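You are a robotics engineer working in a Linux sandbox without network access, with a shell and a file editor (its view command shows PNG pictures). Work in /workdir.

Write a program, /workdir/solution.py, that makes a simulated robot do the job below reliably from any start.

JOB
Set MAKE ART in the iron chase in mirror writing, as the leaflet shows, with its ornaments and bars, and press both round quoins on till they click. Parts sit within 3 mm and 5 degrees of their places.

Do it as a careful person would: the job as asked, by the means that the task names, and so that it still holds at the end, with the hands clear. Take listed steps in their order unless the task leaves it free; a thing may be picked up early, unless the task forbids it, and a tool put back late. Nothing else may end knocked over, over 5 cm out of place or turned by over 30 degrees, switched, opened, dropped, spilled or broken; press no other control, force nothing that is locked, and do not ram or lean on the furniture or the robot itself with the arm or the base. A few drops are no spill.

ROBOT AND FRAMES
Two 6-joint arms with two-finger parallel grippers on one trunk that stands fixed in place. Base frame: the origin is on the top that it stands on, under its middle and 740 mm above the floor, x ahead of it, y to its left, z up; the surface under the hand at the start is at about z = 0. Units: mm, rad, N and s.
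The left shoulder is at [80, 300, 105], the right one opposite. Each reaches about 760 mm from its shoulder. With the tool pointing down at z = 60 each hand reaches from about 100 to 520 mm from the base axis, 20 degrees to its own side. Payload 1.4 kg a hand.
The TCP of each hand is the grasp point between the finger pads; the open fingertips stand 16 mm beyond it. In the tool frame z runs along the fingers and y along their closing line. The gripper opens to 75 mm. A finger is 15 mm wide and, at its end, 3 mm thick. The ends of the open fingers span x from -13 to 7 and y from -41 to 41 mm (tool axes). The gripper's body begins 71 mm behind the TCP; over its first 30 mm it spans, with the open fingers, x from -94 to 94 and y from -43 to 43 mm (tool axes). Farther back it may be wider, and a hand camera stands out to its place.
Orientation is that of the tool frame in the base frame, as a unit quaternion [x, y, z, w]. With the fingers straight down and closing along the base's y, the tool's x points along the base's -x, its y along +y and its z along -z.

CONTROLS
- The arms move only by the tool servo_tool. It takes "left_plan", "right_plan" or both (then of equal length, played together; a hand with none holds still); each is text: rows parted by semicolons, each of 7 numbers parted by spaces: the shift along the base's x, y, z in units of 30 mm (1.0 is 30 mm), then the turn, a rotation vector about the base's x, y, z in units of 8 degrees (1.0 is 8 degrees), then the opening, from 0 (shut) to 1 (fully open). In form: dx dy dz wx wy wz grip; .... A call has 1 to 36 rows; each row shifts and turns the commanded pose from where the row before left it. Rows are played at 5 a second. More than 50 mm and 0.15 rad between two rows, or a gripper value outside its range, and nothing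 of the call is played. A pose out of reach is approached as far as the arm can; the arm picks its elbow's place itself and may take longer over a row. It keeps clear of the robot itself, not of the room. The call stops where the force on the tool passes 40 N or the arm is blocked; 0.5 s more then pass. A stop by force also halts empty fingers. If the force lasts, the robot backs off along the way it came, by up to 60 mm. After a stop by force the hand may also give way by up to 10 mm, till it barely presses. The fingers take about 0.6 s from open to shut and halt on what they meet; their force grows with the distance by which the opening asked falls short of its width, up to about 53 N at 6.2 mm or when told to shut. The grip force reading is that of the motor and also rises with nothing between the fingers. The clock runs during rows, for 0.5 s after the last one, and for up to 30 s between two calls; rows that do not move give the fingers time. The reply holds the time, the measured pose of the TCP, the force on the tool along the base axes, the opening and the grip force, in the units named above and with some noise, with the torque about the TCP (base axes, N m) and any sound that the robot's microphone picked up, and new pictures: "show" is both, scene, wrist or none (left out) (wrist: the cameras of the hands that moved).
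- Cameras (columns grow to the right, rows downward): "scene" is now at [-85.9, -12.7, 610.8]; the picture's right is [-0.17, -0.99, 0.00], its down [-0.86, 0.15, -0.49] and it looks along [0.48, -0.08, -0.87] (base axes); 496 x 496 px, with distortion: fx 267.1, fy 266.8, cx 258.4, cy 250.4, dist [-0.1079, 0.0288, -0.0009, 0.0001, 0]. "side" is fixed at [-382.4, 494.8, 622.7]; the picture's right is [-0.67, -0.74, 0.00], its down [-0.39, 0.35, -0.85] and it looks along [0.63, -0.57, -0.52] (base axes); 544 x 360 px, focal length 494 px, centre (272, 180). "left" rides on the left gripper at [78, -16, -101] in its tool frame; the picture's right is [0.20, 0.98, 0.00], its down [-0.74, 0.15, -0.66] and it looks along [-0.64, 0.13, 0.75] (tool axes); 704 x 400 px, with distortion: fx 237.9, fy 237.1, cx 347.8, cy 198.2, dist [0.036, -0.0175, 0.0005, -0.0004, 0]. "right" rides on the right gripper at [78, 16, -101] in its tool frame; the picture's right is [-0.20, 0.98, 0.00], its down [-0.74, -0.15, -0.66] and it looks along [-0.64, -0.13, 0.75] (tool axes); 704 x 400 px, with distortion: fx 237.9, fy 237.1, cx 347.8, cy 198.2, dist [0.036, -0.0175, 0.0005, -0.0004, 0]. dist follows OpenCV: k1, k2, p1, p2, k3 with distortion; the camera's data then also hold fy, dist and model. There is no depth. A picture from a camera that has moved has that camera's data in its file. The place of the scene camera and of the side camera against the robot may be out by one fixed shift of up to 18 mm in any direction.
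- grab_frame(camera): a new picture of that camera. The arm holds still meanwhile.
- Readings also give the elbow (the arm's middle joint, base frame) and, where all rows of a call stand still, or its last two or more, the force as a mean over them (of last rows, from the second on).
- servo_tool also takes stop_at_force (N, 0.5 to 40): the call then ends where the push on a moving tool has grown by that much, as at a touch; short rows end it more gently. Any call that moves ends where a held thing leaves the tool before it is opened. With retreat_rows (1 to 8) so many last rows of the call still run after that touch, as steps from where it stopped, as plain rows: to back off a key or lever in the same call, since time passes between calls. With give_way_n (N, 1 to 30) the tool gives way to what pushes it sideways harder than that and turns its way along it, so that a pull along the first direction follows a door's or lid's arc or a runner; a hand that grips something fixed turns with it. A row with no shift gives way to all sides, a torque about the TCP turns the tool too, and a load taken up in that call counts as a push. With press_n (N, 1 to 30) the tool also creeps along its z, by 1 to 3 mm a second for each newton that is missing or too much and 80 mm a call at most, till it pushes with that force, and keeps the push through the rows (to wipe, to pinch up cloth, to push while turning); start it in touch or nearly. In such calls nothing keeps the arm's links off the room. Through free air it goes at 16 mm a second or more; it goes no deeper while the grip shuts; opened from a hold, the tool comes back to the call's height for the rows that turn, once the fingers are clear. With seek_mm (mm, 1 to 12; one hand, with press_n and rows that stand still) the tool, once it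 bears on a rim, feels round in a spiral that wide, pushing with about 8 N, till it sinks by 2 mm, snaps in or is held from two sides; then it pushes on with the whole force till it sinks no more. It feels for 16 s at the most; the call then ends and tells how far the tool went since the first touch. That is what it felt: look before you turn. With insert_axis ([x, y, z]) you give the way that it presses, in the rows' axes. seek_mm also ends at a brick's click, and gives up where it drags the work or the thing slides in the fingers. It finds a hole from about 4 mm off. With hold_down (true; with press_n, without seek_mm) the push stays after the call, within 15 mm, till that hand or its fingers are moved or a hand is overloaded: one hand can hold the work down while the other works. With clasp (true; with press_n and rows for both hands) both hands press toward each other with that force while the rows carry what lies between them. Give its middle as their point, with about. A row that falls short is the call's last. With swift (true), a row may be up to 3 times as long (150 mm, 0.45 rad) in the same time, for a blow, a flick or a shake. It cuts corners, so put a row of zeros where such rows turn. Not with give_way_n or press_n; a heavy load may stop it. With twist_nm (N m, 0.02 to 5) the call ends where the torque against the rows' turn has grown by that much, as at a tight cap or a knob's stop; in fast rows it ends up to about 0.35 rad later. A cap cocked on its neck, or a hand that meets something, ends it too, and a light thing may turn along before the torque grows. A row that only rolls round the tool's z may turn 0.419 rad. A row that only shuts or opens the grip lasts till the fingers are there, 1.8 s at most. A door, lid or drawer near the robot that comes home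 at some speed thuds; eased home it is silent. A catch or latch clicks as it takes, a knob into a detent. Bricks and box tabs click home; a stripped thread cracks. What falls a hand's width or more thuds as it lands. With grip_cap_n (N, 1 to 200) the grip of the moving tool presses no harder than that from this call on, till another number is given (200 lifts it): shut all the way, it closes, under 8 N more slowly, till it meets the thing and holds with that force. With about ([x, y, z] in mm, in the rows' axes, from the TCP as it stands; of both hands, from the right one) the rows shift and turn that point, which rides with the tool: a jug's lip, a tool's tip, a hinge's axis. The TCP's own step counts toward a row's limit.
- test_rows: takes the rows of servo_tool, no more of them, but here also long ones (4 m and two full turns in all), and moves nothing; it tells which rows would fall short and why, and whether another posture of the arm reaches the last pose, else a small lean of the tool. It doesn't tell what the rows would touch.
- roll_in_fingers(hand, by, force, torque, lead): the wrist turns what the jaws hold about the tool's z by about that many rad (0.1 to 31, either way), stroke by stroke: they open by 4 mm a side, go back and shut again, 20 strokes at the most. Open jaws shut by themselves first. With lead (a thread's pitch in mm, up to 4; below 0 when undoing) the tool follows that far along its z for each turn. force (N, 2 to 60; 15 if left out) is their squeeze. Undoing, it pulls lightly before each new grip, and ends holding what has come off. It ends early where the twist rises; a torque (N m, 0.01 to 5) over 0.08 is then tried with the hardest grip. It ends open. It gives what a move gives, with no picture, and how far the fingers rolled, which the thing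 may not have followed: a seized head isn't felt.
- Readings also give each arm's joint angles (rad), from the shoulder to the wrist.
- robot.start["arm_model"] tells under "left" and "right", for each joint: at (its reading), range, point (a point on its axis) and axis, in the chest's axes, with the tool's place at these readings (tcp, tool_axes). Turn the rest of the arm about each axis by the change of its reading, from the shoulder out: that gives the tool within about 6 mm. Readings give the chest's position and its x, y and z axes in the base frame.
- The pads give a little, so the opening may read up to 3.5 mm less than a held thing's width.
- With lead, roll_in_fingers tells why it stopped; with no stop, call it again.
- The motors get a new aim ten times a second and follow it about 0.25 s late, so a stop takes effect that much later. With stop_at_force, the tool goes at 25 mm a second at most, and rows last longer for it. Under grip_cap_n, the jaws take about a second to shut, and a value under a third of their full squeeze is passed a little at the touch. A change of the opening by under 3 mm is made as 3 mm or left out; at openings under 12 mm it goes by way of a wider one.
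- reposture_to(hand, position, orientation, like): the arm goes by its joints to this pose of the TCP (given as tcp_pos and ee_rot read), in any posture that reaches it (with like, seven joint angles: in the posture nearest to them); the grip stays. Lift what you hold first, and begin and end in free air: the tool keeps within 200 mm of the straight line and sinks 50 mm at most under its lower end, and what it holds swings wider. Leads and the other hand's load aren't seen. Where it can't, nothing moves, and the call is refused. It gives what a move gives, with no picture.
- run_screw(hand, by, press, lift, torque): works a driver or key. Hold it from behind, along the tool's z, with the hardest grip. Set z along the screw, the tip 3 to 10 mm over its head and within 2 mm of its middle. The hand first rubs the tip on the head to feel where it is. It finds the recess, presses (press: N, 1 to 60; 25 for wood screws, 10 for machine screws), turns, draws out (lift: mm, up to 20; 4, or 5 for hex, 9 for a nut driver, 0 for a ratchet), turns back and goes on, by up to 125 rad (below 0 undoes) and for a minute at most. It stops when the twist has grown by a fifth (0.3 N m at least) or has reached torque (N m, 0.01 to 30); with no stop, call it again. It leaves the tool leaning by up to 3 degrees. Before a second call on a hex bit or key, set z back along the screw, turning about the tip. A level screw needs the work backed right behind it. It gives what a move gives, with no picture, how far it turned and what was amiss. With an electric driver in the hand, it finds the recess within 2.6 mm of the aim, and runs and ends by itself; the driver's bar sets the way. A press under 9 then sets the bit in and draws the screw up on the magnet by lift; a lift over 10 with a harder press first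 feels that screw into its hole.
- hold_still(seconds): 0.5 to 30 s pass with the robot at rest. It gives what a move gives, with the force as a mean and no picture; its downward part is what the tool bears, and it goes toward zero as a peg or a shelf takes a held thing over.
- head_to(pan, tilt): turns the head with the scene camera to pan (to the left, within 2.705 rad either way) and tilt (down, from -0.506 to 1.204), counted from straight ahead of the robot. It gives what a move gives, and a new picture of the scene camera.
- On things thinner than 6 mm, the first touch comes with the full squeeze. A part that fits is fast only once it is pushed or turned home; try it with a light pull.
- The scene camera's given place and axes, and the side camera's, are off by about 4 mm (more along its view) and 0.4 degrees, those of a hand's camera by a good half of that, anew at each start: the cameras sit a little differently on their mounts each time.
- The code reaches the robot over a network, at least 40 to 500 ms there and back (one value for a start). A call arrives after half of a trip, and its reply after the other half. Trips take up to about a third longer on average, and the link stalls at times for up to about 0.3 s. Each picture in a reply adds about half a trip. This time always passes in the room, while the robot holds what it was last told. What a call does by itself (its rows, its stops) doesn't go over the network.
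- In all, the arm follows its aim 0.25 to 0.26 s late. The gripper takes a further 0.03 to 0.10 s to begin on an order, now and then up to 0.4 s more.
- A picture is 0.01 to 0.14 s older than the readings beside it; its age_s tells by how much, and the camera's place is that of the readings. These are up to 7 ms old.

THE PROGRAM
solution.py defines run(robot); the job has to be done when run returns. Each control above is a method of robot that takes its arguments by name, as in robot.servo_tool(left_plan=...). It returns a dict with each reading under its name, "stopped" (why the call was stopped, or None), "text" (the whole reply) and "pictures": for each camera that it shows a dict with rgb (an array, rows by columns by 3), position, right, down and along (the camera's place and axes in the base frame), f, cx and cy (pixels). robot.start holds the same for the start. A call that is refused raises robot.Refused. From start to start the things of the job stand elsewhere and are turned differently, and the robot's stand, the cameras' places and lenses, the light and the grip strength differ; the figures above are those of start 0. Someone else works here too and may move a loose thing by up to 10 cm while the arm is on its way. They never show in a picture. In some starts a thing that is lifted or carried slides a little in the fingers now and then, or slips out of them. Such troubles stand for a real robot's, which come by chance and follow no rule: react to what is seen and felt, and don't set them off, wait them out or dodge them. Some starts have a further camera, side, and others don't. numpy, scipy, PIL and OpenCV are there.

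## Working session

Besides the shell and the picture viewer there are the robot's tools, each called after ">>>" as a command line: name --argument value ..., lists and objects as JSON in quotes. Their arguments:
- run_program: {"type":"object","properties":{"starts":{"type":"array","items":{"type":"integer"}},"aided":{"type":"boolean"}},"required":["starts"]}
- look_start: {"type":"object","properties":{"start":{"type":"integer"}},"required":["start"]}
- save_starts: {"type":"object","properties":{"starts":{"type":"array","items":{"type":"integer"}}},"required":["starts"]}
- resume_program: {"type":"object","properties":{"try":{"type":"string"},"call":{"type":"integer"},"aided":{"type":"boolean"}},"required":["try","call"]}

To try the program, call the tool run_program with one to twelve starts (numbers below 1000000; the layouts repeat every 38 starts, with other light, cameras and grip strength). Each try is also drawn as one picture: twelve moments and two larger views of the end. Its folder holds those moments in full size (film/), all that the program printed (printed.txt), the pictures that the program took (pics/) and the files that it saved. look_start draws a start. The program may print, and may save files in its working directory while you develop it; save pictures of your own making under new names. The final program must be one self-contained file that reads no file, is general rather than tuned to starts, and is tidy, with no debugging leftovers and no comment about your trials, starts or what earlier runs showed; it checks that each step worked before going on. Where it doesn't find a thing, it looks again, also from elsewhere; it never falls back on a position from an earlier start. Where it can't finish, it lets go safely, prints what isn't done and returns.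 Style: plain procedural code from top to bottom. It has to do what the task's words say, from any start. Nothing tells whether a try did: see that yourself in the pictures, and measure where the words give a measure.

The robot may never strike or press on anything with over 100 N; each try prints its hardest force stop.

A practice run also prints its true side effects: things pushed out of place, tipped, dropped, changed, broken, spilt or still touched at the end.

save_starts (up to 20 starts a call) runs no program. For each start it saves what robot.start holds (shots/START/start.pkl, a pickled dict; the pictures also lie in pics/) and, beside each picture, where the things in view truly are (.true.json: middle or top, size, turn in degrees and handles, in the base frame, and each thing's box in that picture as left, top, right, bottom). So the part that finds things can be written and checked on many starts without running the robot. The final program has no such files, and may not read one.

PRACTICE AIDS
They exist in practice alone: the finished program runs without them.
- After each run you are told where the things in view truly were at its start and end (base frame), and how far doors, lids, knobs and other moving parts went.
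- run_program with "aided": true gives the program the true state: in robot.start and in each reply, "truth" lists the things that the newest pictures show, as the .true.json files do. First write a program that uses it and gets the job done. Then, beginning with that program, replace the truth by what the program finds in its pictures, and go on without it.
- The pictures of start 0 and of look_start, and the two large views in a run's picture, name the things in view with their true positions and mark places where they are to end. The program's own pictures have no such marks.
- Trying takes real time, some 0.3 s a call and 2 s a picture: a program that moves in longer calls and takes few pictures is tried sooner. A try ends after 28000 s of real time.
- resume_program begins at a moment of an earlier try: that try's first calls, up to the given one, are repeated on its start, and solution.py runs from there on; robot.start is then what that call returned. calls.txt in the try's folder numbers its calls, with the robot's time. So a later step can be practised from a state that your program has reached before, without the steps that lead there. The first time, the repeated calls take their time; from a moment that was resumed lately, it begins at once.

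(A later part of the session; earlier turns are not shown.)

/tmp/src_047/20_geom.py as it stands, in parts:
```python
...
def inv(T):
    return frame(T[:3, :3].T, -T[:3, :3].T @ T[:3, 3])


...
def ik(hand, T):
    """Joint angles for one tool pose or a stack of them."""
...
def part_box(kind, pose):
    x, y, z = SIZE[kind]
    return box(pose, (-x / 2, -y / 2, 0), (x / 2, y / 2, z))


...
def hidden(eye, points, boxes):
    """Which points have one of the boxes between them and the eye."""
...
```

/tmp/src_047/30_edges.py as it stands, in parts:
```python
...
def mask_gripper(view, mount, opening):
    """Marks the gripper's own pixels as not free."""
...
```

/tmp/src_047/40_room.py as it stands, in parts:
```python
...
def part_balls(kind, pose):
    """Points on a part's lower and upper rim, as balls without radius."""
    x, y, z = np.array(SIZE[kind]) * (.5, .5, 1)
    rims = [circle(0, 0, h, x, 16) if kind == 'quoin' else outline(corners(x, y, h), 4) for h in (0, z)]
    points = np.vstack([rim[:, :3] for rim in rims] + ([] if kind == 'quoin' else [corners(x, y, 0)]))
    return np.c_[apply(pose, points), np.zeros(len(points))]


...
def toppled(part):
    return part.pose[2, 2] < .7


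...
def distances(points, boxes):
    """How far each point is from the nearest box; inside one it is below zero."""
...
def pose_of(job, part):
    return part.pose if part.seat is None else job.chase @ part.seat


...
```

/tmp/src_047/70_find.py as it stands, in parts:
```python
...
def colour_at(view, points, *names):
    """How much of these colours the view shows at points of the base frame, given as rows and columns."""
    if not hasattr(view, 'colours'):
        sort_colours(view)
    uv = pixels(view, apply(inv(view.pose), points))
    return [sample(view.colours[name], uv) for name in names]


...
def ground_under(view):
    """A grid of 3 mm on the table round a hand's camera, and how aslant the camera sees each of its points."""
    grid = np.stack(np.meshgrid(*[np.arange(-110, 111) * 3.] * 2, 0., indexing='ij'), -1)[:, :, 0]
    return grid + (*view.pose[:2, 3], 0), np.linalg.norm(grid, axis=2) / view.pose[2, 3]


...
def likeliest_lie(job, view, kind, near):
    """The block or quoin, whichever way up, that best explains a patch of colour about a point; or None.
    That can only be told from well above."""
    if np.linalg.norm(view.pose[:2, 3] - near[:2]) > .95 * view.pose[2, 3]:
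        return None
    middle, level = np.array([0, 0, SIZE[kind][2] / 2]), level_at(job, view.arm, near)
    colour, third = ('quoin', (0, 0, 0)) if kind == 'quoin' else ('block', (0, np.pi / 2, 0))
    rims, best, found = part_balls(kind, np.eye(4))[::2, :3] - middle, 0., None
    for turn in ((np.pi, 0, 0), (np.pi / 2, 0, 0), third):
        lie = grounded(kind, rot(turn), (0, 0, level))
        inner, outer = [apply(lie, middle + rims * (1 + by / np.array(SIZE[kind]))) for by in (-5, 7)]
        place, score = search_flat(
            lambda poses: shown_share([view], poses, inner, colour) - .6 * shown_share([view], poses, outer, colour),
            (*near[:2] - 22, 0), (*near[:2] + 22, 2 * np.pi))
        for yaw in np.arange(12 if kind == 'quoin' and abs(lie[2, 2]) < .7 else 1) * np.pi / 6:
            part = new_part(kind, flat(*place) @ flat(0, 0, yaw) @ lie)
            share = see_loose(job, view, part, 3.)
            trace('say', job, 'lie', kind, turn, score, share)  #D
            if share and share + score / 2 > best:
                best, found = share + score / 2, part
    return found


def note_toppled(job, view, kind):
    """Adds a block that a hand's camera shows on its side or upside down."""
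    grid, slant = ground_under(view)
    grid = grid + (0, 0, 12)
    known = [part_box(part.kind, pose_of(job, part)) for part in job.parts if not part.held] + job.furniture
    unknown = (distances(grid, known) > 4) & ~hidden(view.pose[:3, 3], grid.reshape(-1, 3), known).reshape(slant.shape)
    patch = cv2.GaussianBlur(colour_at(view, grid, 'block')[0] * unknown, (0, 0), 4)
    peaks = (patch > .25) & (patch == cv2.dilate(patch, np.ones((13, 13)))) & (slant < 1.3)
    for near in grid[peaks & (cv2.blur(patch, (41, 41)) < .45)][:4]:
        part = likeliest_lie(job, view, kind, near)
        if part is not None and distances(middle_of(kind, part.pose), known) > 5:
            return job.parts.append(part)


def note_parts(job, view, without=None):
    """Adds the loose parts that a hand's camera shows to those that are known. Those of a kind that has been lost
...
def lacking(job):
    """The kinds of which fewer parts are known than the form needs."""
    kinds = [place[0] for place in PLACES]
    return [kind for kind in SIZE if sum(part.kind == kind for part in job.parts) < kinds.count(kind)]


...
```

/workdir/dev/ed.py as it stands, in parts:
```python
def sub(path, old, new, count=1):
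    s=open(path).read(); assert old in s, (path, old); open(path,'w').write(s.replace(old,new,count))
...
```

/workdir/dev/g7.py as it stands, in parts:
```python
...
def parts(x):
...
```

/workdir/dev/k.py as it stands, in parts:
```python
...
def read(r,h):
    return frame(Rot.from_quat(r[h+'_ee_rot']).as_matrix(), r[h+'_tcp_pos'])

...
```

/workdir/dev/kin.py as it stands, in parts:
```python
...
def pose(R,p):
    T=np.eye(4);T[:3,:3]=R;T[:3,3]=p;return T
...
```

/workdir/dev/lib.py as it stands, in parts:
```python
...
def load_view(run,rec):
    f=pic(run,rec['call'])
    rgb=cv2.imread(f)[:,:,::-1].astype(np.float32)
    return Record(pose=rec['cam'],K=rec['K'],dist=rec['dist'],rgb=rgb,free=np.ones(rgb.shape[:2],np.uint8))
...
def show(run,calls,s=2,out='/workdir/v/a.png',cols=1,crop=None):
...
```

```bash
cd /workdir; grep -n "lie A\|SETBACK\|STATE\|PLAN\|look #\|fit A" runs/047_start27/trace.txt | awk -F: '$1>900' | cut -c1-210 | head -150; cat dev/tip.py; cat dev/c1.py | head -20
```

```text
910:[227 438s] SETBACK the quoin was turned over and has to be read anew
916:[231 448s]  look #49 right
974:[240 465s]  look #50 left
982:[243 468s]  look #51 left
1000:[253 478s]  look #52 left
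1011:[261 489s]  look #53 left
1032:[275 507s]  look #54 left
1035:[275 507s]  fit A share 0.95 178 d [ 0.71  0.61 -0.97  0.3   0.23 22.07] sd [ 1.05  0.76  1.18  5.96  5.84 11.31] at [295.37 120.23  -1.16] -58.74
1046:[275 507s] STATE 5 diamond
1057:[282 517s]  look #55 left
1060:[282 517s] SETBACK the diamond lies the other way round
1064:[285 521s] STATE 5 diamond
1075:[292 528s]  look #56 left
1094:[302 539s]  look #57 left
1101:[306 548s]  look #58 left
1112:[313 556s] SETBACK the diamond was turned over and has to be read anew
1121:[320 565s]  look #59 left
1134:[325 574s]  look #60 left
1135:[325 574s]  fit A share 0.9 140 d [-3.77 -6.96 -3.68 -0.5   1.42 30.22] sd [0.15 0.54 0.29 5.45 5.68 6.23] at [461.67 -62.44  -3.78] 44.18
1141:[327 577s]  look #61 left
1142:[327 577s]  fit A share 0.9 167 d [ 0.32  0.43 -3.44 -1.08  3.51 -4.29] sd [0.1  0.44 0.25 5.38 4.58 4.65] at [461.6  -61.91  -3.54] 43.93
1155:[333 587s]  look #62 left
1156:[333 587s]  fit A share 0.9 108 d [ 0.22  0.2   0.65  1.75  1.13 -0.48] sd [0.15 0.7  0.19 7.12 5.99 7.37] at [461.61 -60.86  41.46] 44.08
1160:[335 594s]  look #63 left
1161:[335 594s]  fit A share 0.96 110 d [-0.13  0.34  0.01  6.44  2.4  -0.66] sd [0.15 0.7  0.17 6.63 6.   7.3 ] at [465.58  26.75  46.66] -60.53
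1162:[335 594s]  fit A share 0.92 168 d [-2.62 -1.5  -0.64  1.19 -1.65 23.3 ] sd [0.53 0.28 0.54 4.97 5.09 6.06] at [289.63 122.18  -1.81] -58.67
1174:[342 611s]  look #64 left
1179:[342 611s] STATE 1 A
1184:[346 618s]  look #65 scene
1185:[347 620s]  look #66 scene
1186:[348 622s]  look #67 scene
1192:[352 629s]  look #68 left
1199:[355 639s]  look #69 left
1203:[357 644s]  look #70 left
1204:[357 644s]  fit A share 0.53 72 d [ 1.35 -1.24 -1.51  0.12 -3.12 15.75] sd [0.13 1.77 2.23 6.33 5.68 7.01] at [ 94.34 586.86  24.35] -149.25
1205:[357 644s] lie A (3.141592653589793, 0, 0) 0.696176 0
1206:[357 644s]  fit A share 0.62 84 d [ -0.42   0.38  -1.73  -6.91 -47.22   0.02] sd [1.66 2.57 0.11 4.85 6.97 6.3 ] at [116.93 584.02  21.01] -55.84
1207:[357 644s] lie A (1.5707963267948966, 0, 0) 0.83219576 0.62
1208:[357 644s]  fit A share 0.59 79 d [ -1.7   -1.71  -1.96 100.1   -6.28  -0.09] sd [2.8  1.73 0.11 5.89 4.99 6.34] at [113.84 588.6   18.33] -145.84
1209:[357 644s] lie A (0, 1.5707963267948966, 0) 0.7972605 0.59
1210:[357 644s] STATE 1 A
1218:[361 652s]  look #71 left
1219:[361 652s]  fit A share 0.42 53 d [ 13.85   2.69   5.08  -0.57 -85.76   2.06] sd [ 0.27  0.36  1.11  6.12 15.91  6.69] at [120.5  569.7   23.32] -60.64
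1220:[361 652s] SETBACK lost sight of the A
1225:[364 658s]  look #72 left
1226:[364 658s]  fit A share 0.58 69 d [-5.78  1.31  3.49 -0.12 -0.8  74.41] sd [ 1.04  1.    2.06  6.31  6.31 18.69] at [225.12 619.99  19.33] -160.06
1228:[364 658s] lie A (3.141592653589793, 0, 0) 0.66842103 0.58
1229:[364 658s]  fit A share 0.37 39 d [  -2.7    -2.43    0.6     0.38 -108.25   -0.28] sd [ 1.24  2.08  1.23  6.27 55.66  6.31] at [220.77 636.47  18.2 ] 7.6
1230:[364 658s] lie A (1.5707963267948966, 0, 0) 0.65439963 0
1231:[364 658s]  fit A share 0.5 68 d [ 1.53 -1.59 -4.14 -9.1   0.37 -0.07] sd [ 2.07  1.03  1.02 19.07  6.15  6.29] at [225.8  599.08  15.08] 87.86
1232:[364 658s] lie A (0, 1.5707963267948966, 0) 0.66411906 0
1233:[364 658s] STATE 1 A
1241:[368 667s]  look #73 left
1242:[368 667s]  fit A share 0.64 86 d [ 4.02 -1.35 -6.61  1.61 -0.08 97.27] sd [ 0.82  0.26  0.25  6.02  5.58 16.97] at [229.16 621.25  29.43] 4.34
1253:[373 676s] SETBACK the fingers did not close on the A
1259:[377 686s]  look #74 left
1260:[377 686s]  fit A share 0.5 55 d [ 1.31 -0.12 -0.12  0.04 -0.4  87.79] sd [ 0.18  2.    2.3   6.34  6.28 11.31] at [119.93 703.01  23.02] -155.56
1261:[377 686s] lie A (3.141592653589793, 0, 0) 0.68408203 0
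1262:[377 686s]  fit A share 0.59 80 d [ -3.49   4.04  -1.42  -7.14 -48.25  -0.05] sd [1.99 2.26 0.1  4.54 6.46 6.35] at [110.34 637.57  24.71] -49.7
1263:[377 686s] lie A (1.5707963267948966, 0, 0) 0.89036804 0.59
1264:[377 686s]  fit A share 0.57 77 d [-1.56 -1.66 -1.88 34.14 -6.12 -0.06] sd [2.81 2.17 0.1  5.68 4.86 6.35] at [110.66 636.97  18.23] -139.7
1265:[377 686s] lie A (0, 1.5707963267948966, 0) 0.84034234 0.57
1266:[377 686s] STATE 1 A
1274:[381 694s]  look #75 left
1275:[381 694s]  fit A share 0.33 45 d [-2.61  9.63 -1.51 -0.38 11.54 -0.79] sd [ 0.45  0.36  1.19  6.1  26.41  6.68] at [109.81 640.54  30.29] -49.09
1276:[381 694s] SETBACK lost sight of the A
1281:[384 700s]  look #76 left
1282:[384 700s] STATE 1 A
1287:[388 706s]  look #77 scene
1288:[389 708s]  look #78 scene
1289:[390 710s]  look #79 scene
1295:[394 717s]  look #80 left
1306:[397 729s]  look #81 left
1310:[399 734s]  look #82 left
1311:[399 734s]  fit A share 0.47 54 d [ -0.34   1.98   1.79  -0.06  -0.08 -11.96] sd [ 0.21  1.68  2.58  6.33  6.33 14.32] at [208.49 605.55  21.03] -67.83
1312:[399 734s] lie A (3.141592653589793, 0, 0) 0.68374795 0
1313:[399 734s]  fit A share 0.54 56 d [  0.28  -0.17   0.37  -1.1  -14.26  -0.03] sd [ 1.92  2.75  0.23  6.06 15.03  6.34] at [211.39 608.9   20.45] -55.9
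1314:[399 734s] lie A (1.5707963267948966, 0, 0) 0.6857062 0
1315:[399 734s]  fit A share 0.58 60 d [ 0.69 -1.2  -0.25  0.7   0.22 -0.05] sd [ 2.49  1.84  0.22 12.35  6.22  6.32] at [193.76 597.32  15.93] 34.38
1316:[399 734s] lie A (0, 1.5707963267948966, 0) 0.7145199 0.58
1317:[399 734s] STATE 1 A
1325:[403 740s]  look #83 left
1326:[403 740s]  fit A share 0.64 87 d [  -1.55    2.49   -9.85 -141.72    4.71   -0.18] sd [1.98 1.23 0.1  5.84 4.83 6.29] at [184.22 593.81  18.17] 42.51
1331:[405 743s]  look #84 left
1332:[405 743s]  fit A share 0.59 79 d [ -1.05   0.67   2.12 -13.75   5.01   0.05] sd [2.13 1.07 0.11 6.11 5.15 6.33] at [185.33 595.73  17.66] 43.29
1343:[410 752s] SETBACK the fingers did not close on the A
1349:[414 760s]  look #85 left
1350:[414 760s]  fit A share 0.62 84 d [-0.74 -3.67 -0.79 -0.4   0.18 -8.52] sd [0.45 0.22 1.48 5.84 6.31 9.62] at [210.33 571.06  23.58] 136.85
1352:[414 760s] lie A (3.141592653589793, 0, 0) 0.63722247 0.62
1353:[414 760s]  fit A share 0.63 85 d [-11.13   2.86  -1.51   1.09 -43.12  -0.78] sd [ 0.33  1.56  0.52  5.67 13.    6.12] at [204.75 559.    23.44] 178.29
1354:[414 760s] lie A (1.5707963267948966, 0, 0) 0.7547234 0.63
1355:[414 760s]  fit A share 0.61 83 d [ 0.52 -2.72  0.62 63.28  0.    0.58] sd [ 2.95  0.41  0.71 12.84  6.16  6.16] at [210.12 580.61  16.08] -91.27
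1356:[414 760s] lie A (0, 1.5707963267948966, 0) 0.716838 0.61
1357:[414 760s] STATE 1 A
1364:[417 768s]  look #86 left
1365:[417 768s]  fit A share 0.38 51 d [-0.17  0.12  0.72 -1.04 15.62  0.18] sd [ 1.1   1.6   0.24  6.26 13.07  6.17] at [204.94 559.71  20.7 ] 179.24
1366:[417 768s] SETBACK lost sight of the A
1371:[420 774s]  look #87 left
1372:[420 774s]  fit A share 0.53 71 d [ -1.49  -1.03   1.14   0.09   2.62 112.26] sd [0.15 1.53 2.61 6.34 5.85 8.33] at [ 79.35 588.3   21.71] 42.29
1373:[420 774s] lie A (3.141592653589793, 0, 0) 0.7208162 0
1374:[420 774s]  fit A share 0.64 86 d [ 1.27 -0.91 -0.24 -5.13 24.61  0.08] sd [1.57 2.59 0.14 5.46 8.57 6.28] at [101.63 584.95  19.72] -58.27
1375:[420 774s] lie A (1.5707963267948966, 0, 0) 0.7970908 0.64
1376:[420 774s]  fit A share 0.64 86 d [  0.46   0.64  -1.57 -79.07  -4.93  -0.08] sd [2.49 1.62 0.13 6.89 5.47 6.32] at [100.69 586.32  16.18] -148.27
1377:[420 774s] lie A (0, 1.5707963267948966, 0) 0.81881166 0.64
1378:[420 774s] STATE 1 A
1386:[424 785s]  look #88 left
1387:[424 785s]  fit A share 0.41 45 d [ -0.13  -2.26 -12.1   27.75   0.71   0.42] sd [ 1.98  0.41  0.22 19.8   5.98  6.94] at [109.78 594.61  16.77] -149.82
1388:[424 785s] SETBACK lost sight of the A
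1393:[427 793s]  look #89 left
1394:[427 793s]  fit A share 0.52 70 d [  1.47  -2.27  -0.19   0.19  -0.19 -98.  ] sd [ 0.9   1.1   1.84  6.33  6.27 16.9 ] at [219.76 615.14  23.01] 171.68
1395:[427 793s] lie A (3.141592653589793, 0, 0) 0.61776316 0
1396:[427 793s]  fit A share 0.44 59 d [  3.44  -2.33   2.02  -0.54 -28.75  -0.17] sd [ 1.27  2.09  1.05  6.18 28.28  6.32] at [213.21 600.51  18.28] 178.54
1397:[427 793s] lie A (1.5707963267948966, 0, 0) 0.6210526 0
1398:[427 793s]  fit A share 0.48 65 d [-0.17 -0.55  0.78 17.18 -0.13 -0.17] sd [ 2.01  0.95  0.98 19.22  6.19  6.28] at [217.23 599.29  16.78] 87.88
1399:[427 793s] lie A (0, 1.5707963267948966, 0) 0.6526316 0
1400:[427 793s] STATE 1 A
1405:[431 800s]  look #90 scene
1406:[432 802s]  look #91 scene
1407:[433 804s]  look #92 scene
1413:[437 810s]  look #93 left
1420:[440 820s]  look #94 left
1424:[442 825s]  look #95 left
1436:[449 835s]  look #96 right
1440:[451 839s]  look #97 right
1444:[453 846s]  look #98 right
1445:[453 846s]  fit A share 0.98 184 d [-0.82  2.69 -2.2  -1.35  1.07 32.65] sd [0.38 0.72 0.69 5.58 5.02 5.7 ] at [291.91 121.64  -2.2 ] -58.13
1499:[456 859s]  look #99 right
1507:[459 869s]  look #100 right
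1560:[463 875s]  look #101 right
1561:[463 875s]  fit A share 0.97 183 d [-1.15  2.88 -1.31 -1.5   1.08 30.13] sd [0.45 1.09 0.81 5.72 5.41 7.06] at [291.78 122.3   -1.31] -58.27
1613:[466 880s]  look #102 right
1614:[466 880s]  fit A share 0.98 186 d [-0.17  1.1  -0.64 -0.4   0.95 28.48] sd [0.34 0.99 0.85 5.82 5.55 6.82] at [292.7  121.59  -0.64] -58.37
1672:[473 892s]  look #103 left
1678:[477 898s]  look #104 left
1681:[477 898s]  fit A share 0.73 137 d [ 4.09  0.97 -0.76  0.87 -0.65 36.23] sd [ 2.36  0.33  1.78  5.88  6.22 12.84] at [281.09 131.5   -1.82] -57.92
1690:[481 904s]  look #105 left
1700:[488 915s]  look #106 right
1704:[490 924s]  look #107 right
1756:[490 924s]  fit A share 0.95 74 d [ 2.84 -0.39  1.91  0.36  2.7  10.61] sd [0.79 1.5  1.82 6.23 5.17 6.94] at [290.65 120.48  21.29] -42.59
1758:[490 924s] lie A (3.141592653589793, 0, 0) 0.4825401 0
1759:[490 924s]  fit A share 0.4 49 d [ 1.91 -2.01 -6.01 -0.41  1.13 -0.2 ] sd [ 1.86  2.14  0.22  5.56 13.7   6.43] at [306.88 100.71  18.99] -111.53
1760:[490 924s] lie A (1.5707963267948966, 0, 0) 0.575735 0
1761:[490 924s]  fit A share 0.39 45 d [ -0.14  -0.19   6.75 -49.31   0.43   0.19] sd [ 2.02  1.64  0.24 12.63  6.    6.32] at [291.32 116.25  17.14] -23.16
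1762:[490 924s] lie A (0, 1.5707963267948966, 0) 0.54494244 0
1772:[497 937s]  look #108 left
1782:[504 947s]  look #109 right
1783:[504 947s] STATE 1 A
1788:[508 954s]  look #110 scene
1789:[509 956s]  look #111 scene
1790:[510 957s]  look #112 scene
def toppling_grips(kind, lie, leans):
    """Ways to hold a part that lies so, with the hand tilted by a first angle where it takes the part and by a
    second where it lays it down. laid is the part's pose then; only grips that turn it toward upright count."""
    grips, count = [], 16 if kind == 'quoin' and lie[2, 2] < -.7 else 4
    for yaw, (first, second) in product(np.arange(count) * 2 * np.pi / count, np.radians(leans)):
        laid = lie if first == second else grounded(kind, rot([0, first - second, 0]) @ rot([0, 0, -yaw]) @ lie[:3, :3])
        pose = inv(lie) @ tool(middle_of(kind, lie), yaw, first) @ shift(1.5, 0, -8)
        for T in (lie, laid):
            pose = inv(T) @ raised(T @ pose, max(0, 3.5 - apply(T @ pose, SHUT)[:, 2].min()))
        cost = (first / .5) ** 2 if first == second else 5 * (np.pi / 2 - abs(first - second)) + (first < 0)
        if first == second or laid[2, 2] < lie[2, 2] - .5:
            grips.append(Record(pose=pose, width=SIZE[kind][np.abs(pose[:3, 1]).argmax()], laid=laid,
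                                cost=cost + middle_of(kind, laid)[2] / 10))
    return grips



LOOSE = loose_parts
def truth_at(kind, where):
    T = [t for t in DEV.truth if NAMES.get(t['name']) == kind]
    t = min(T, key=lambda t: np.linalg.norm(t['centre'][:2] - where[:2]), default=None)
    return t and (t['centre'], t['tilt'])
def calm(job):
    for _ in range(4):
        try: return recover(job)
        except Setback as e: print('  in recover:', e)
def set_form(job):
    global loose_parts
    search_table(job, 0)
    random = np.random.default_rng(int(abs(job.chase[0, 3] + job.chase[1, 3])))
    for kind, rolls in (('quoin', 2), ('quoin', 1), (random.choice(['tree', 'diamond']), random.integers(1, 3)), (random.choice(list('MAKERT')), random.integers(1, 3))):
        kind = str(kind)
        where = None
        for roll in range(rolls):
            options = []
            for part in [p for p in LOOSE(job, kind) if roll == 0 or toppled(p)]:
                ways = ways_to_pick(job, part, toppling_grips(kind, lie_of(part), QUARTER_TURNS))[:8]
                ways = [ways[k] for k in random.permutation(len(ways))[:3]]
                options += [(plan, part) for way in ways for plan in [plan_relay(job, part, [way], [way], way.grip.laid)] if plan]
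            if not options: print('cannot topple', kind); break
            plan, part = min(options, key=lambda o: o[0].cost + 3 * random.random())
            try:
                pick(job, part, plan); lay_down(job, plan.arm, plan.spot)
            except Setback as e:
                calm(job)
                print('toppling', kind, e, truth_at(kind, part.pose[:3, 3]))
        number = [p[0] for p in PLACES].index(kind)
        for attempt in range(10):
            try:
                mine = [p for p in job.parts if p.kind == kind and toppled(p)]
                if not mine and kind not in lacking(job): print('  upright after', attempt); break
                loose_parts = lambda job, kind=None: [p for p in LOOSE(job, kind) if toppled(p)]
                trace('state', job, number, kind)
                if not mine:
                    print('  searching'); search_table(job, (0, .9, -.9)[attempt % 3]); continue
                part, plan = choose(job, number)
                where = part.pose[:3, 3]
                print('  ', kind, 'up %.0f -> %.1f' % (part.pose[2, 2], plan.spot[2, 2]), 'cost %.1f' % plan.cost, truth_at(kind, where))
                pick(job, part, plan); lay_down(job, plan.arm, plan.spot)
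            except Setback as e:
                print('  setback', e); say('SETBACK', e); loose_parts = LOOSE; calm(job)
            except GiveUp as e:
                print('  giveup', e); say('SETBACK GIVEUP', e); break
        loose_parts = LOOSE
def open_places(job): return []
def judge(job): print('tilted:', [(t['name'], t['tilt']) for t in job.robot.head_to(pan=0., tilt=1.1)['truth'] if t['tilt'] > 5 and t['name'] != 'leaflet'])
exec(open('dev/lib.py').read())
A=pickle.load(open('allt.pkl','rb'))
NAMES = {'letter %s block' % k.lower(): k for k in 'MAKERT'}
NAMES.update({'diamond ornament block': 'diamond', 'tree ornament block': 'tree', 'long spacing bar': 'long bar', 'side bar': 'side bar', 'round quoin': 'quoin'})
def true_pose(t): return flat(t['centre'][0], t['centre'][1], np.radians(t['yaw']))
```

```bash
cd /workdir; python3 -c "
exec(open('dev/lib.py').read())
show('047_start27',[64,70,72,75,80,107],s=1,cols=2)
"
```

```text
(no output)
```

View /workdir/v/a.png

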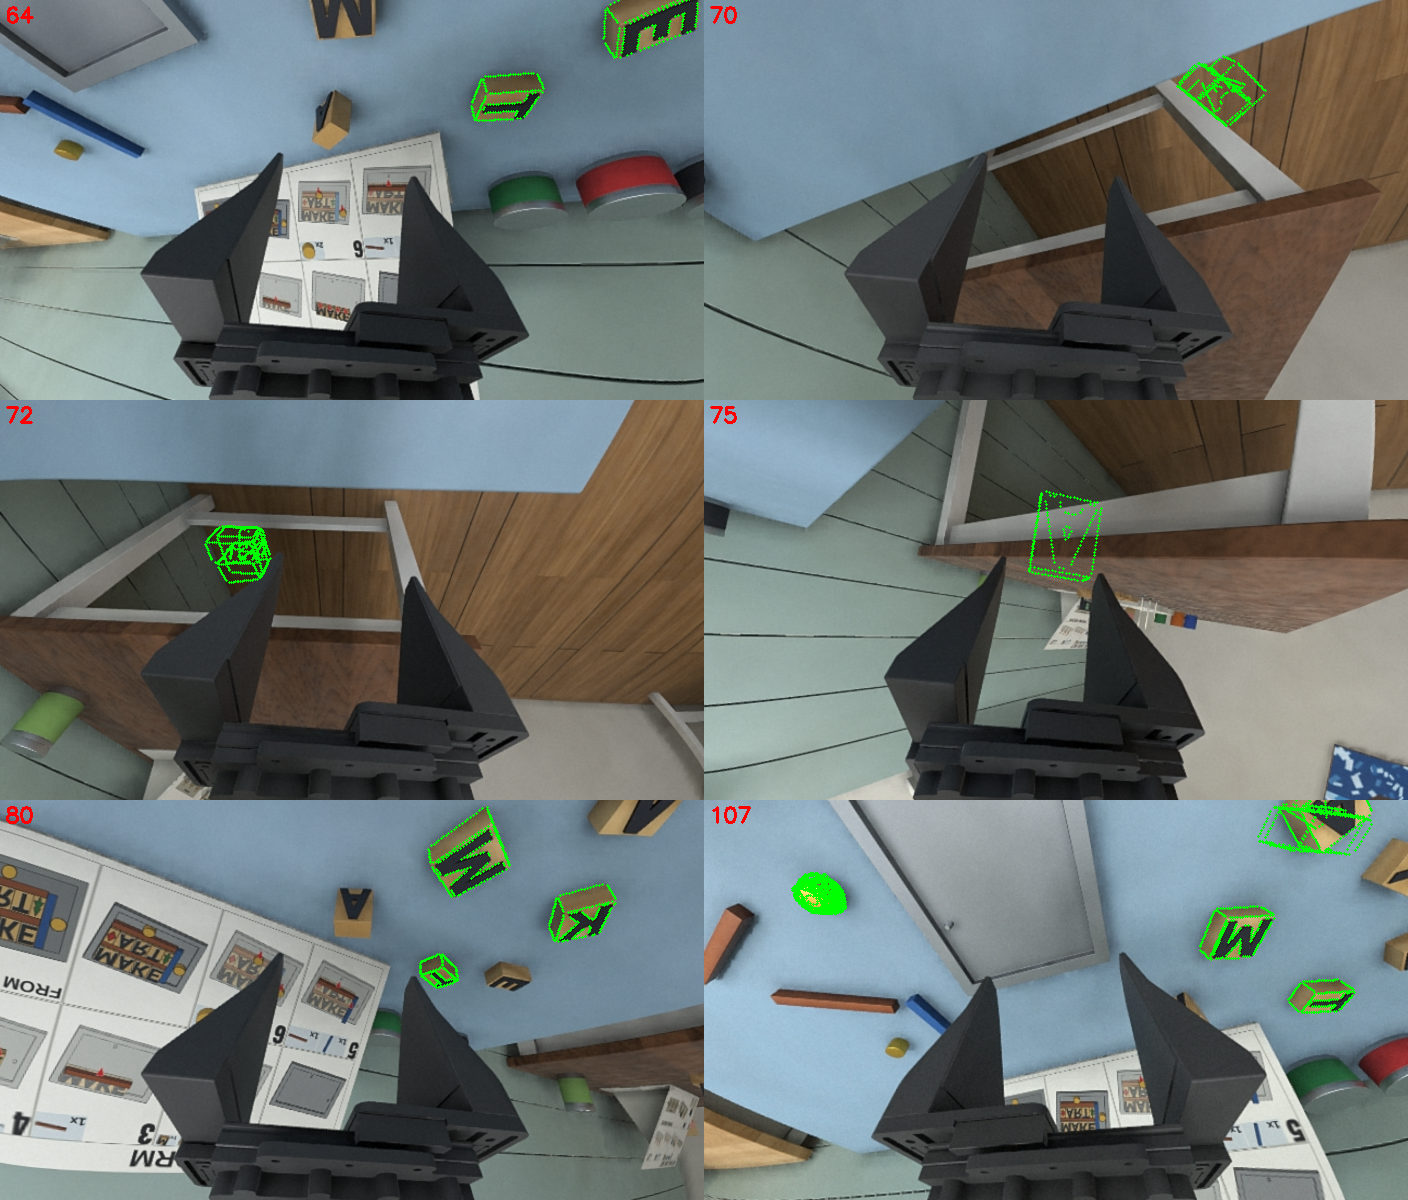

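```bash
cd /workdir; cat > dev/w1.py <<'EOF'
exec(open('/workdir/dev/c1.py').read())
run='047_start27'
V=pickle.load(open(f'runs/{run}/views.pkl','rb'))
def trace(what,job,*a):
    if what=='say': print('   ',*a)
for call,state in ((64,342),(80,384),(70,342),(72,357),(74,364),(82,384),(85,399),(87,414)):
    job=Record(**pickle.load(open(f'runs/{run}/state_{state:04d}.pkl','rb')))
    R=[r for r in V if r['call']==call]
    view=load_view(run,R[-1]); view.arm=job.arms[R[-1]['hand']]
    arm=view.arm
    view.joints=ik(arm.hand,view.pose@inv(arm.mount))-job.belief[arm.slots]
    mask_gripper(view,arm.mount,75)
    job.parts=[p for p in job.parts if not(p.kind=='A' and toppled(p))]
    print(call,'cam',view.pose[:3,3],lacking(job),job.lost_kinds)
    grid, slant = ground_under(view)
    grid = grid + (0, 0, 12)
    known = [part_box(part.kind, pose_of(job, part)) for part in job.parts if not part.held] + job.furniture
    unknown = (distances(grid, known) > 4) & ~hidden(view.pose[:3, 3], grid.reshape(-1, 3), known).reshape(slant.shape)
    patch = cv2.GaussianBlur(colour_at(view, grid, 'block')[0] * unknown, (0, 0), 4)
    peaks = (patch > .1) & (patch == cv2.dilate(patch, np.ones((13, 13))))
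    table,seen=colour_at(view,grid,'table','seen')
    tb=cv2.blur(table,(31,31))/np.maximum(cv2.blur(seen,(31,31)),.01)
    for p,a,b,c,d in list(zip(grid[peaks],patch[peaks],slant[peaks],cv2.blur(patch,(41,41))[peaks],tb[peaks]))[:12]: print('  peak',p,'%.2f slant %.2f blur %.2f table %.2f'%(a,b,c,d))
EOF
python3 dev/w1.py; sed -n 30,62p src/40_room.py
```

```text
64 cam [309.02 114.52 190.62] ['A'] {'quoin', 'A', 'diamond'}
  peak [471.02 168.52  12.  ] 0.24 slant 0.90 blur 0.03 table 0.72
  peak [477.02  12.52  12.  ] 0.74 slant 1.03 blur 0.13 table 0.62
80 cam [309.41 -53.58 195.07] ['A'] {'quoin', 'A', 'diamond'}
  peak [348.41 174.42  12.  ] 0.26 slant 1.19 blur 0.03 table 0.69
  peak [366.41  45.42  12.  ] 0.10 slant 0.59 blur 0.01 table 0.63
  peak [447.41 219.42  12.  ] 0.29 slant 1.57 blur 0.04 table 0.66
  peak [483.41  30.42  12.  ] 0.75 slant 0.99 blur 0.11 table 0.56
  peak [483.41 144.42  12.  ] 0.29 slant 1.35 blur 0.03 table 0.67
70 cam [201.49 465.61 230.32] ['A'] {'quoin', 'A', 'diamond'}
  peak [ -5.51 597.61  12.  ] 0.99 slant 1.07 blur 0.63 table 0.04
  peak [  0.49 675.61  12.  ] 1.00 slant 1.26 blur 0.80 table 0.00
  peak [ 96.49 582.61  12.  ] 0.75 slant 0.68 blur 0.41 table 0.23
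  peak [138.49 669.61  12.  ] 0.99 slant 0.93 blur 0.59 table 0.00
  peak [159.49 627.61  12.  ] 0.99 slant 0.73 blur 0.69 table 0.00
  peak [261.49 627.61  12.  ] 1.00 slant 0.75 blur 0.82 table 0.00
72 cam [116.48 493.01 229.5 ] ['A'] {'quoin', 'A', 'diamond'}
  peak [-213.52  616.01   12.  ] 1.00 slant 1.53 blur 0.97 table 0.00
  peak [-213.52  718.01   12.  ] 1.00 slant 1.74 blur 1.00 table 0.00
  peak [-213.52  721.01   12.  ] 1.00 slant 1.75 blur 1.00 table 0.00
  peak [-210.52  718.01   12.  ] 1.00 slant 1.73 blur 1.00 table 0.00
  peak [-210.52  721.01   12.  ] 1.00 slant 1.74 blur 1.00 table 0.00
  peak [-207.52  718.01   12.  ] 1.00 slant 1.72 blur 1.00 table 0.00
  peak [-207.52  721.01   12.  ] 1.00 slant 1.73 blur 1.00 table 0.00
  peak [-204.52  718.01   12.  ] 1.00 slant 1.71 blur 1.00 table 0.00
  peak [-204.52  721.01   12.  ] 1.00 slant 1.72 blur 1.00 table 0.00
  peak [-201.52  718.01   12.  ] 1.00 slant 1.70 blur 1.00 table 0.00
  peak [-201.52  721.01   12.  ] 1.00 slant 1.70 blur 1.00 table 0.00
  peak [-198.52  718.01   12.  ] 1.00 slant 1.69 blur 1.00 table 0.00
74 cam [202.34 533.88 231.12] ['A'] {'quoin', 'A', 'diamond'}
  peak [-115.66  863.88   12.  ] 0.97 slant 1.98 blur 0.67 table 0.00
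  peak [-112.66  788.88   12.  ] 0.98 slant 1.75 blur 0.72 table 0.00
  peak [-16.66 674.88  12.  ] 1.00 slant 1.13 blur 0.89 table 0.00
  peak [ 91.34 632.88  12.  ] 0.61 slant 0.64 blur 0.45 table 0.00
  peak [142.34 695.88  12.  ] 0.99 slant 0.75 blur 0.57 table 0.00
  peak [190.34 671.88  12.  ] 0.99 slant 0.60 blur 0.77 table 0.00
  peak [271.34 683.88  12.  ] 1.00 slant 0.71 blur 0.70 table 0.00
  peak [274.34 584.88  12.  ] 0.96 slant 0.38 blur 0.48 table 0.20
82 cam [288.14 466.61 229.68] ['A'] {'quoin', 'A', 'diamond'}
  peak [-41.86 604.61  12.  ] 1.00 slant 1.56 blur 0.60 table 0.01
  peak [171.14 571.61  12.  ] 0.48 slant 0.68 blur 0.25 table 0.36
  peak [207.14 667.61  12.  ] 1.00 slant 0.94 blur 0.71 table 0.00
  peak [249.14 628.61  12.  ] 0.99 slant 0.73 blur 0.73 table 0.00
  peak [351.14 628.61  12.  ] 1.00 slant 0.76 blur 0.64 table 0.00
85 cam [166.73 508.14 229.91] ['A'] {'quoin', 'A', 'diamond'}
  peak [-133.27  733.14   12.  ] 1.00 slant 1.63 blur 0.97 table 0.00
  peak [-130.27  733.14   12.  ] 1.00 slant 1.62 blur 0.96 table 0.00
  peak [-127.27  730.14   12.  ] 1.00 slant 1.60 blur 0.96 table 0.00
  peak [-127.27  733.14   12.  ] 1.00 slant 1.61 blur 0.96 table 0.00
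  peak [-124.27  730.14   12.  ] 1.00 slant 1.59 blur 0.96 table 0.00
  peak [-124.27  733.14   12.  ] 1.00 slant 1.60 blur 0.95 table 0.00
  peak [-121.27  730.14   12.  ] 1.00 slant 1.58 blur 0.95 table 0.00
  peak [-121.27  733.14   12.  ] 1.00 slant 1.59 blur 0.95 table 0.00
  peak [-118.27  727.14   12.  ] 1.00 slant 1.56 blur 0.95 table 0.00
  peak [-118.27  730.14   12.  ] 1.00 slant 1.57 blur 0.94 table 0.00
  peak [-85.27 676.14  12.  ] 1.00 slant 1.32 blur 0.95 table 0.00
  peak [-85.27 679.14  12.  ] 1.00 slant 1.32 blur 0.96 table 0.00
87 cam [176.25 473.34 230.94] ['A'] {'quoin', 'A', 'diamond'}
  peak [-111.75  740.34   12.  ] 1.00 slant 1.70 blur 0.83 table 0.00
  peak [-81.75 671.34  12.  ] 1.00 slant 1.41 blur 0.84 table 0.00
  peak [-54.75 614.34  12.  ] 1.00 slant 1.17 blur 0.78 table 0.00
  peak [-15.75 674.34  12.  ] 1.00 slant 1.20 blur 0.88 table 0.00
  peak [ 77.25 587.34  12.  ] 0.78 slant 0.65 blur 0.45 table 0.18
  peak [116.25 665.34  12.  ] 0.96 slant 0.87 blur 0.53 table 0.00
  peak [224.25 656.34  12.  ] 1.00 slant 0.82 blur 0.84 table 0.00

def middle_of(kind, pose):
    return apply(pose, (0, 0, SIZE[kind][2] / 2))


def toppled(part):
    return part.pose[2, 2] < .7


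def grounded(kind, R, point=(0, 0, 0)):
    """The pose of a part that is turned by R and touches the level of a point, with its middle over that point."""
    rims = part_balls(kind, np.eye(4))[:, :3] * (1, 1, GLYPH_TOP / BLOCK_TOP if kind in GLYPHS else 1)
    return frame(R, point - middle_of(kind, frame(R)) * (1, 1, 0) - (0, 0, (rims @ R[2]).min()))


def at_rest(kind, pose, level=0.):
    """The pose in which a part comes to lie on a level, on the side that is lowest now."""
    if pose[2, 2] > .7:
        return levelled(pose, level)
    up = pose[2, :3]
    side = up * (1, 1, 0) if kind == 'quoin' and abs(up[2]) < .7 else up * (np.abs(up) == np.abs(up).max())
    R = pose[:3, :3] @ rot(np.cross(side / np.linalg.norm(side), up))
    return grounded(kind, R, np.r_[middle_of(kind, pose)[:2], level])


def lie_of(part):
    """The pose of a part as it lies, without its place and its turn about the upright."""
    R = at_rest(part.kind, part.pose)[:3, :3]
    x, y, _ = R[:, 2 if abs(R[2, 2]) < .7 else 0]
    return grounded(part.kind, rot([0, 0, -np.arctan2(y, x)]) @ R)


def distances(points, boxes):
```

```bash
cd /workdir; python3 - <<'EOF'
exec(open('dev/ed.py').read())
import inspect
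print(open('dev/ed.py').read())
EOF
(python3 dev/u7.py 0 > /tmp/u7a.txt &  python3 dev/u7.py 1 > /tmp/u7b.txt; wait); cat /tmp/u7a.txt /tmp/u7b.txt
```

```text
def sub(path, old, new, count=1):
    s=open(path).read(); assert old in s, (path, old); open(path,'w').write(s.replace(old,new,count))
def between(path, a, b, new):
    s=open(path).read(); i=s.index(a); j=s.index(b,i) if b else len(s); open(path,'w').write(s[:i]+new+s[j:])

runs/044_start16/top_078.pkl ['MISS R 0'] 1.6s
runs/044_start3/top_027.pkl ['quoin up 1.0 true tilt 84 d 6 slant 1.02'] 5.3s
runs/046_start11/top_029.pkl ['MISS quoin 0'] 6.5s
runs/046_start11/top_074.pkl ['MISS R 0'] 0.7s
runs/046_start26/top_035.pkl ['quoin up 0.0 true tilt 180 d 16 slant 1.30'] 4.6s
runs/046_start35/top_035.pkl ['MISS quoin -1'] 0.9s
runs/046_start4/top_027.pkl ['MISS quoin 0'] 0.8s
runs/046_start4/top_045.pkl ['MISS quoin 0'] 0.8s
77 ok 88 bad 2 miss 6
runs/044_start11/top_044.pkl ['MISS quoin 0'] 0.4s
runs/044_start16/top_079.pkl ['MISS R 0'] 0.6s
runs/044_start30/top_026.pkl ['MISS quoin 0'] 5.9s
runs/046_start11/top_059.pkl ['quoin up 1.0 true tilt 84 d 11 slant 1.26'] 6.8s
runs/046_start11/top_075.pkl ['MISS R 0'] 0.7s
runs/046_start3/top_050.pkl ['tree up -1.0 true tilt 90 d 8 slant 1.02'] 8.1s
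runs/046_start35/top_034.pkl ['MISS quoin -1'] 0.4s
76 ok 82 bad 2 miss 5
```

```bash
cd /workdir; diff -r src /tmp/src_047 && echo same; python3 - <<'EOF'
exec(open('dev/ed.py').read())
f='src/70_find.py'
sub(f,'''    if np.linalg.norm(view.pose[:2, 3] - near[:2]) > .95 * view.pose[2, 3]:
        return None
''','''    slant, enough = (.95, .55) if kind == 'quoin' else (1.2, .68)
    if np.linalg.norm(view.pose[:2, 3] - near[:2]) > slant * view.pose[2, 3]:
        return None
''')
sub(f,"            if share and share + score / 2 > best:","            if share >= enough and share + score / 2 > best:")
sub(f,'''    """Adds a block that a hand's camera shows on its side or upside down."""''','''    """Adds a block that a hand's camera shows on its side or upside down: a small patch of wood on the table."""''')
sub(f,'''    peaks = (patch > .25) & (patch == cv2.dilate(patch, np.ones((13, 13)))) & (slant < 1.3)
    for near in grid[peaks & (cv2.blur(patch, (41, 41)) < .45)][:4]:
''','''    peaks = (patch > .25) & (patch == cv2.dilate(patch, np.ones((13, 13)))) & (slant < 1.3)
    for near in grid[peaks & (cv2.blur(patch, (41, 41)) < .23)][:4]:
''')
EOF
(python3 dev/u7.py 0 > /tmp/u7a.txt &  python3 dev/u7.py 1 > /tmp/u7b.txt; wait); cat /tmp/u7a.txt /tmp/u7b.txt
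```

```text
same
runs/044_start16/top_078.pkl ['MISS R 0'] 3.3s
runs/044_start3/top_027.pkl ['quoin up 1.0 true tilt 84 d 6 slant 1.02'] 6.7s
runs/046_start11/top_029.pkl ['MISS quoin 0'] 6.1s
runs/046_start26/top_035.pkl ['quoin up 0.0 true tilt 180 d 16 slant 1.30'] 5.2s
runs/046_start26/top_063.pkl ['MISS tree 0'] 2.7s
runs/046_start35/top_035.pkl ['MISS quoin -1'] 0.9s
runs/046_start4/top_027.pkl ['MISS quoin 0'] 0.9s
runs/046_start4/top_045.pkl ['MISS quoin 0'] 0.6s
77 ok 88 bad 2 miss 6
runs/044_start11/top_044.pkl ['MISS quoin 0'] 0.6s
runs/044_start11/top_054.pkl ['MISS diamond 0'] 3.6s
runs/044_start16/top_079.pkl ['MISS R 0'] 2.6s
runs/044_start30/top_026.pkl ['MISS quoin 0'] 7.3s
runs/046_start11/top_059.pkl ['quoin up 1.0 true tilt 84 d 11 slant 1.26'] 5.8s
runs/046_start3/top_050.pkl ['tree up -1.0 true tilt 90 d 8 slant 1.02'] 7.7s
runs/046_start35/top_034.pkl ['MISS quoin -1'] 0.4s
76 ok 82 bad 2 miss 5
```

```bash
cd /workdir; cat > dev/w2.py <<'EOF'
exec(open('/workdir/dev/c1.py').read())
def trace(what,job,*a):
    if what=='say' and a[0]=='lie' and a[1]!='quoin': print('   ',*a)
for f in ('runs/046_start26/top_063.pkl','runs/044_start11/top_054.pkl','runs/044_start16/top_078.pkl','runs/044_start16/top_079.pkl'):
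    kind,pose,view,jv,truth=pickle.load(open(f,'rb'))
    job=Record(**jv); job.lost_kinds={kind}
    if hasattr(view,'colours'): del view.colours
    for p in job.parts: p.flipped=False
    job.parts=[p for p in job.parts if p.kind!='quoin' and np.linalg.norm(p.pose[:2,3]-pose[:2,3])>5]
    print(f,kind,pose[:3,3],view.pose[:3,3])
    note_parts(job,view)
run='047_start27'
V=pickle.load(open(f'runs/{run}/views.pkl','rb'))
for call,state in ((64,342),(80,384),(70,342),(72,357),(74,364),(82,384),(85,399),(87,414),(89,414),(107,427)):
    job=Record(**pickle.load(open(f'runs/{run}/state_{state:04d}.pkl','rb')))
    R=[r for r in V if r['call']==call]
    view=load_view(run,R[-1]); view.arm=job.arms[R[-1]['hand']]
    arm=view.arm
    view.joints=ik(arm.hand,view.pose@inv(arm.mount))-job.belief[arm.slots]
    mask_gripper(view,arm.mount,75)
    job.parts=[p for p in job.parts if not(p.kind=='A' and toppled(p))]
    n=len(job.parts)
    print(call)
    note_toppled(job,view,'A')
    if len(job.parts)>n: print('  ->',job.parts[-1].pose[:3,3],job.parts[-1].pose[2,:3])
EOF
python3 dev/w2.py
```

```text
runs/046_start26/top_063.pkl tree [458.75 219.81  21.  ] [418.79 351.73 215.15]
    lie tree (3.141592653589793, 0, 0) 0.7460286 0
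    lie tree (1.5707963267948966, 0, 0) 0.90947914 0.6756756756756757
    lie tree (0, 1.5707963267948966, 0) 0.8947201 0.6216216216216216
runs/044_start11/top_054.pkl diamond [427.5  129.03  21.  ] [344.64  26.01 209.77]
    lie diamond (3.141592653589793, 0, 0) 0.8005729 0.5765765765765766
    lie diamond (1.5707963267948966, 0, 0) 0.94856775 0.6396396396396397
    lie diamond (0, 1.5707963267948966, 0) 0.93136716 0.6126126126126126
runs/044_start16/top_078.pkl R [ 231.62 -129.57   21.  ] [  50.21 -146.71  191.62]
    lie R (3.141592653589793, 0, 0) 0.6086534 0
    lie R (1.5707963267948966, 0, 0) 0.6944119 0
    lie R (0, 1.5707963267948966, 0) 0.7205566 0
runs/044_start16/top_079.pkl R [ 231.62 -129.57   21.  ] [355.52   4.9  190.75]
    lie R (3.141592653589793, 0, 0) 0.8576877 0.5581395348837209
    lie R (1.5707963267948966, 0, 0) 0.82989365 0
    lie R (0, 1.5707963267948966, 0) 0.81666666 0
64
    lie A (3.141592653589793, 0, 0) 0.5497122 0
    lie A (1.5707963267948966, 0, 0) 0.82100123 0.8148148148148148
    lie A (0, 1.5707963267948966, 0) 0.84222865 0.6518518518518519
  -> [470.55  24.08  15.24] [0. 1. 0.]
80
    lie A (3.141592653589793, 0, 0) 0.628089 0
    lie A (1.5707963267948966, 0, 0) 0.54154503 0
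    lie A (0, 1.5707963267948966, 0) 0.59731185 0
    lie A (3.141592653589793, 0, 0) 0.7886821 0.5727272727272728
    lie A (1.5707963267948966, 0, 0) 0.79736847 0.9166666666666666
    lie A (0, 1.5707963267948966, 0) 0.681579 0
  -> [470.57  24.56  17.88] [-0.  1. -0.]
70
72
74
82
85
87
89
107
    lie A (3.141592653589793, 0, 0) 0.55789477 0.7407407407407407
    lie A (1.5707963267948966, 0, 0) 0.57640314 0
    lie A (0, 1.5707963267948966, 0) 0.56356907 0.7674418604651163
```

```bash
cd /workdir; python3 - <<'EOF'
exec(open('dev/ed.py').read())
f='src/70_find.py'
sub(f,'''    slant, enough = (.95, .55) if kind == 'quoin' else (1.2, .68)
''','''    slant, best, found = (.95, 0., None) if kind == 'quoin' else (1.2, 1.08, None)
''')
sub(f,"            if share >= enough and share + score / 2 > best:","            if share and share + score / 2 > best:")
sub(f,"    rims, best, found = part_balls(kind, np.eye(4))[::2, :3] - middle, 0., None\n","    rims = part_balls(kind, np.eye(4))[::2, :3] - middle\n")
EOF
sed -n 191,232p src/70_find.py
(python3 dev/u7.py 0 > /tmp/u7a.txt &  python3 dev/u7.py 1 > /tmp/u7b.txt; wait); cat /tmp/u7a.txt /tmp/u7b.txt; python3 dev/w2.py | grep -v lie
```

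```text
def likeliest_lie(job, view, kind, near):
    """The block or quoin, whichever way up, that best explains a patch of colour about a point; or None.
    That can only be told from well above."""
    slant, best, found = (.95, 0., None) if kind == 'quoin' else (1.2, 1.08, None)
    if np.linalg.norm(view.pose[:2, 3] - near[:2]) > slant * view.pose[2, 3]:
        return None
    middle, level = np.array([0, 0, SIZE[kind][2] / 2]), level_at(job, view.arm, near)
    colour, third = ('quoin', (0, 0, 0)) if kind == 'quoin' else ('block', (0, np.pi / 2, 0))
    rims = part_balls(kind, np.eye(4))[::2, :3] - middle
    for turn in ((np.pi, 0, 0), (np.pi / 2, 0, 0), third):
        lie = grounded(kind, rot(turn), (0, 0, level))
        inner, outer = [apply(lie, middle + rims * (1 + by / np.array(SIZE[kind]))) for by in (-5, 7)]
        place, score = search_flat(
            lambda poses: shown_share([view], poses, inner, colour) - .6 * shown_share([view], poses, outer, colour),
            (*near[:2] - 22, 0), (*near[:2] + 22, 2 * np.pi))
        for yaw in np.arange(12 if kind == 'quoin' and abs(lie[2, 2]) < .7 else 1) * np.pi / 6:
            part = new_part(kind, flat(*place) @ flat(0, 0, yaw) @ lie)
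            share = see_loose(job, view, part, 3.)
            trace('say', job, 'lie', kind, turn, score, share)  #D
            if share and share + score / 2 > best:
                best, found = share + score / 2, part
    return found


def note_toppled(job, view, kind):
    """Adds a block that a hand's camera shows on its side or upside down: a small patch of wood on the table."""
    grid, slant = ground_under(view)
    grid = grid + (0, 0, 12)
    known = [part_box(part.kind, pose_of(job, part)) for part in job.parts if not part.held] + job.furniture
    unknown = (distances(grid, known) > 4) & ~hidden(view.pose[:3, 3], grid.reshape(-1, 3), known).reshape(slant.shape)
    patch = cv2.GaussianBlur(colour_at(view, grid, 'block')[0] * unknown, (0, 0), 4)
    peaks = (patch > .25) & (patch == cv2.dilate(patch, np.ones((13, 13)))) & (slant < 1.3)
    for near in grid[peaks & (cv2.blur(patch, (41, 41)) < .23)][:4]:
        part = likeliest_lie(job, view, kind, near)
        if part is not None and distances(middle_of(kind, part.pose), known) > 5:
            return job.parts.append(part)


def note_parts(job, view, without=None):
    """Adds the loose parts that a hand's camera shows to those that are known. Those of a kind that has been lost
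    may lie any way up."""
    note_ground(job, view)
runs/044_start16/top_078.pkl ['MISS R 0'] 3.0s
runs/044_start3/top_027.pkl ['quoin up 1.0 true tilt 84 d 6 slant 1.02'] 6.6s
runs/046_start11/top_029.pkl ['MISS quoin 0'] 6.9s
runs/046_start26/top_035.pkl ['quoin up 0.0 true tilt 180 d 16 slant 1.30'] 5.7s
runs/046_start35/top_035.pkl ['MISS quoin -1'] 0.6s
runs/046_start4/top_027.pkl ['MISS quoin 0'] 0.8s
runs/046_start4/top_045.pkl ['MISS quoin 0'] 0.7s
77 ok 89 bad 2 miss 5
runs/044_start11/top_044.pkl ['MISS quoin 0'] 0.5s
runs/044_start16/top_079.pkl ['MISS R 0'] 2.1s
runs/044_start30/top_026.pkl ['MISS quoin 0'] 6.6s
runs/046_start11/top_059.pkl ['quoin up 1.0 true tilt 84 d 11 slant 1.26'] 6.4s
runs/046_start3/top_050.pkl ['tree up -1.0 true tilt 90 d 8 slant 1.02'] 8.6s
runs/046_start35/top_034.pkl ['MISS quoin -1'] 0.3s
76 ok 83 bad 2 miss 4
runs/046_start26/top_063.pkl tree [458.75 219.81  21.  ] [418.79 351.73 215.15]
runs/044_start11/top_054.pkl diamond [427.5  129.03  21.  ] [344.64  26.01 209.77]
runs/044_start16/top_078.pkl R [ 231.62 -129.57   21.  ] [  50.21 -146.71  191.62]
runs/044_start16/top_079.pkl R [ 231.62 -129.57   21.  ] [355.52   4.9  190.75]
64
  -> [470.55  24.08  15.24] [0. 1. 0.]
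80
  -> [470.57  24.56  17.88] [-0.  1. -0.]
70
72
74
82
85
87
89
107
```

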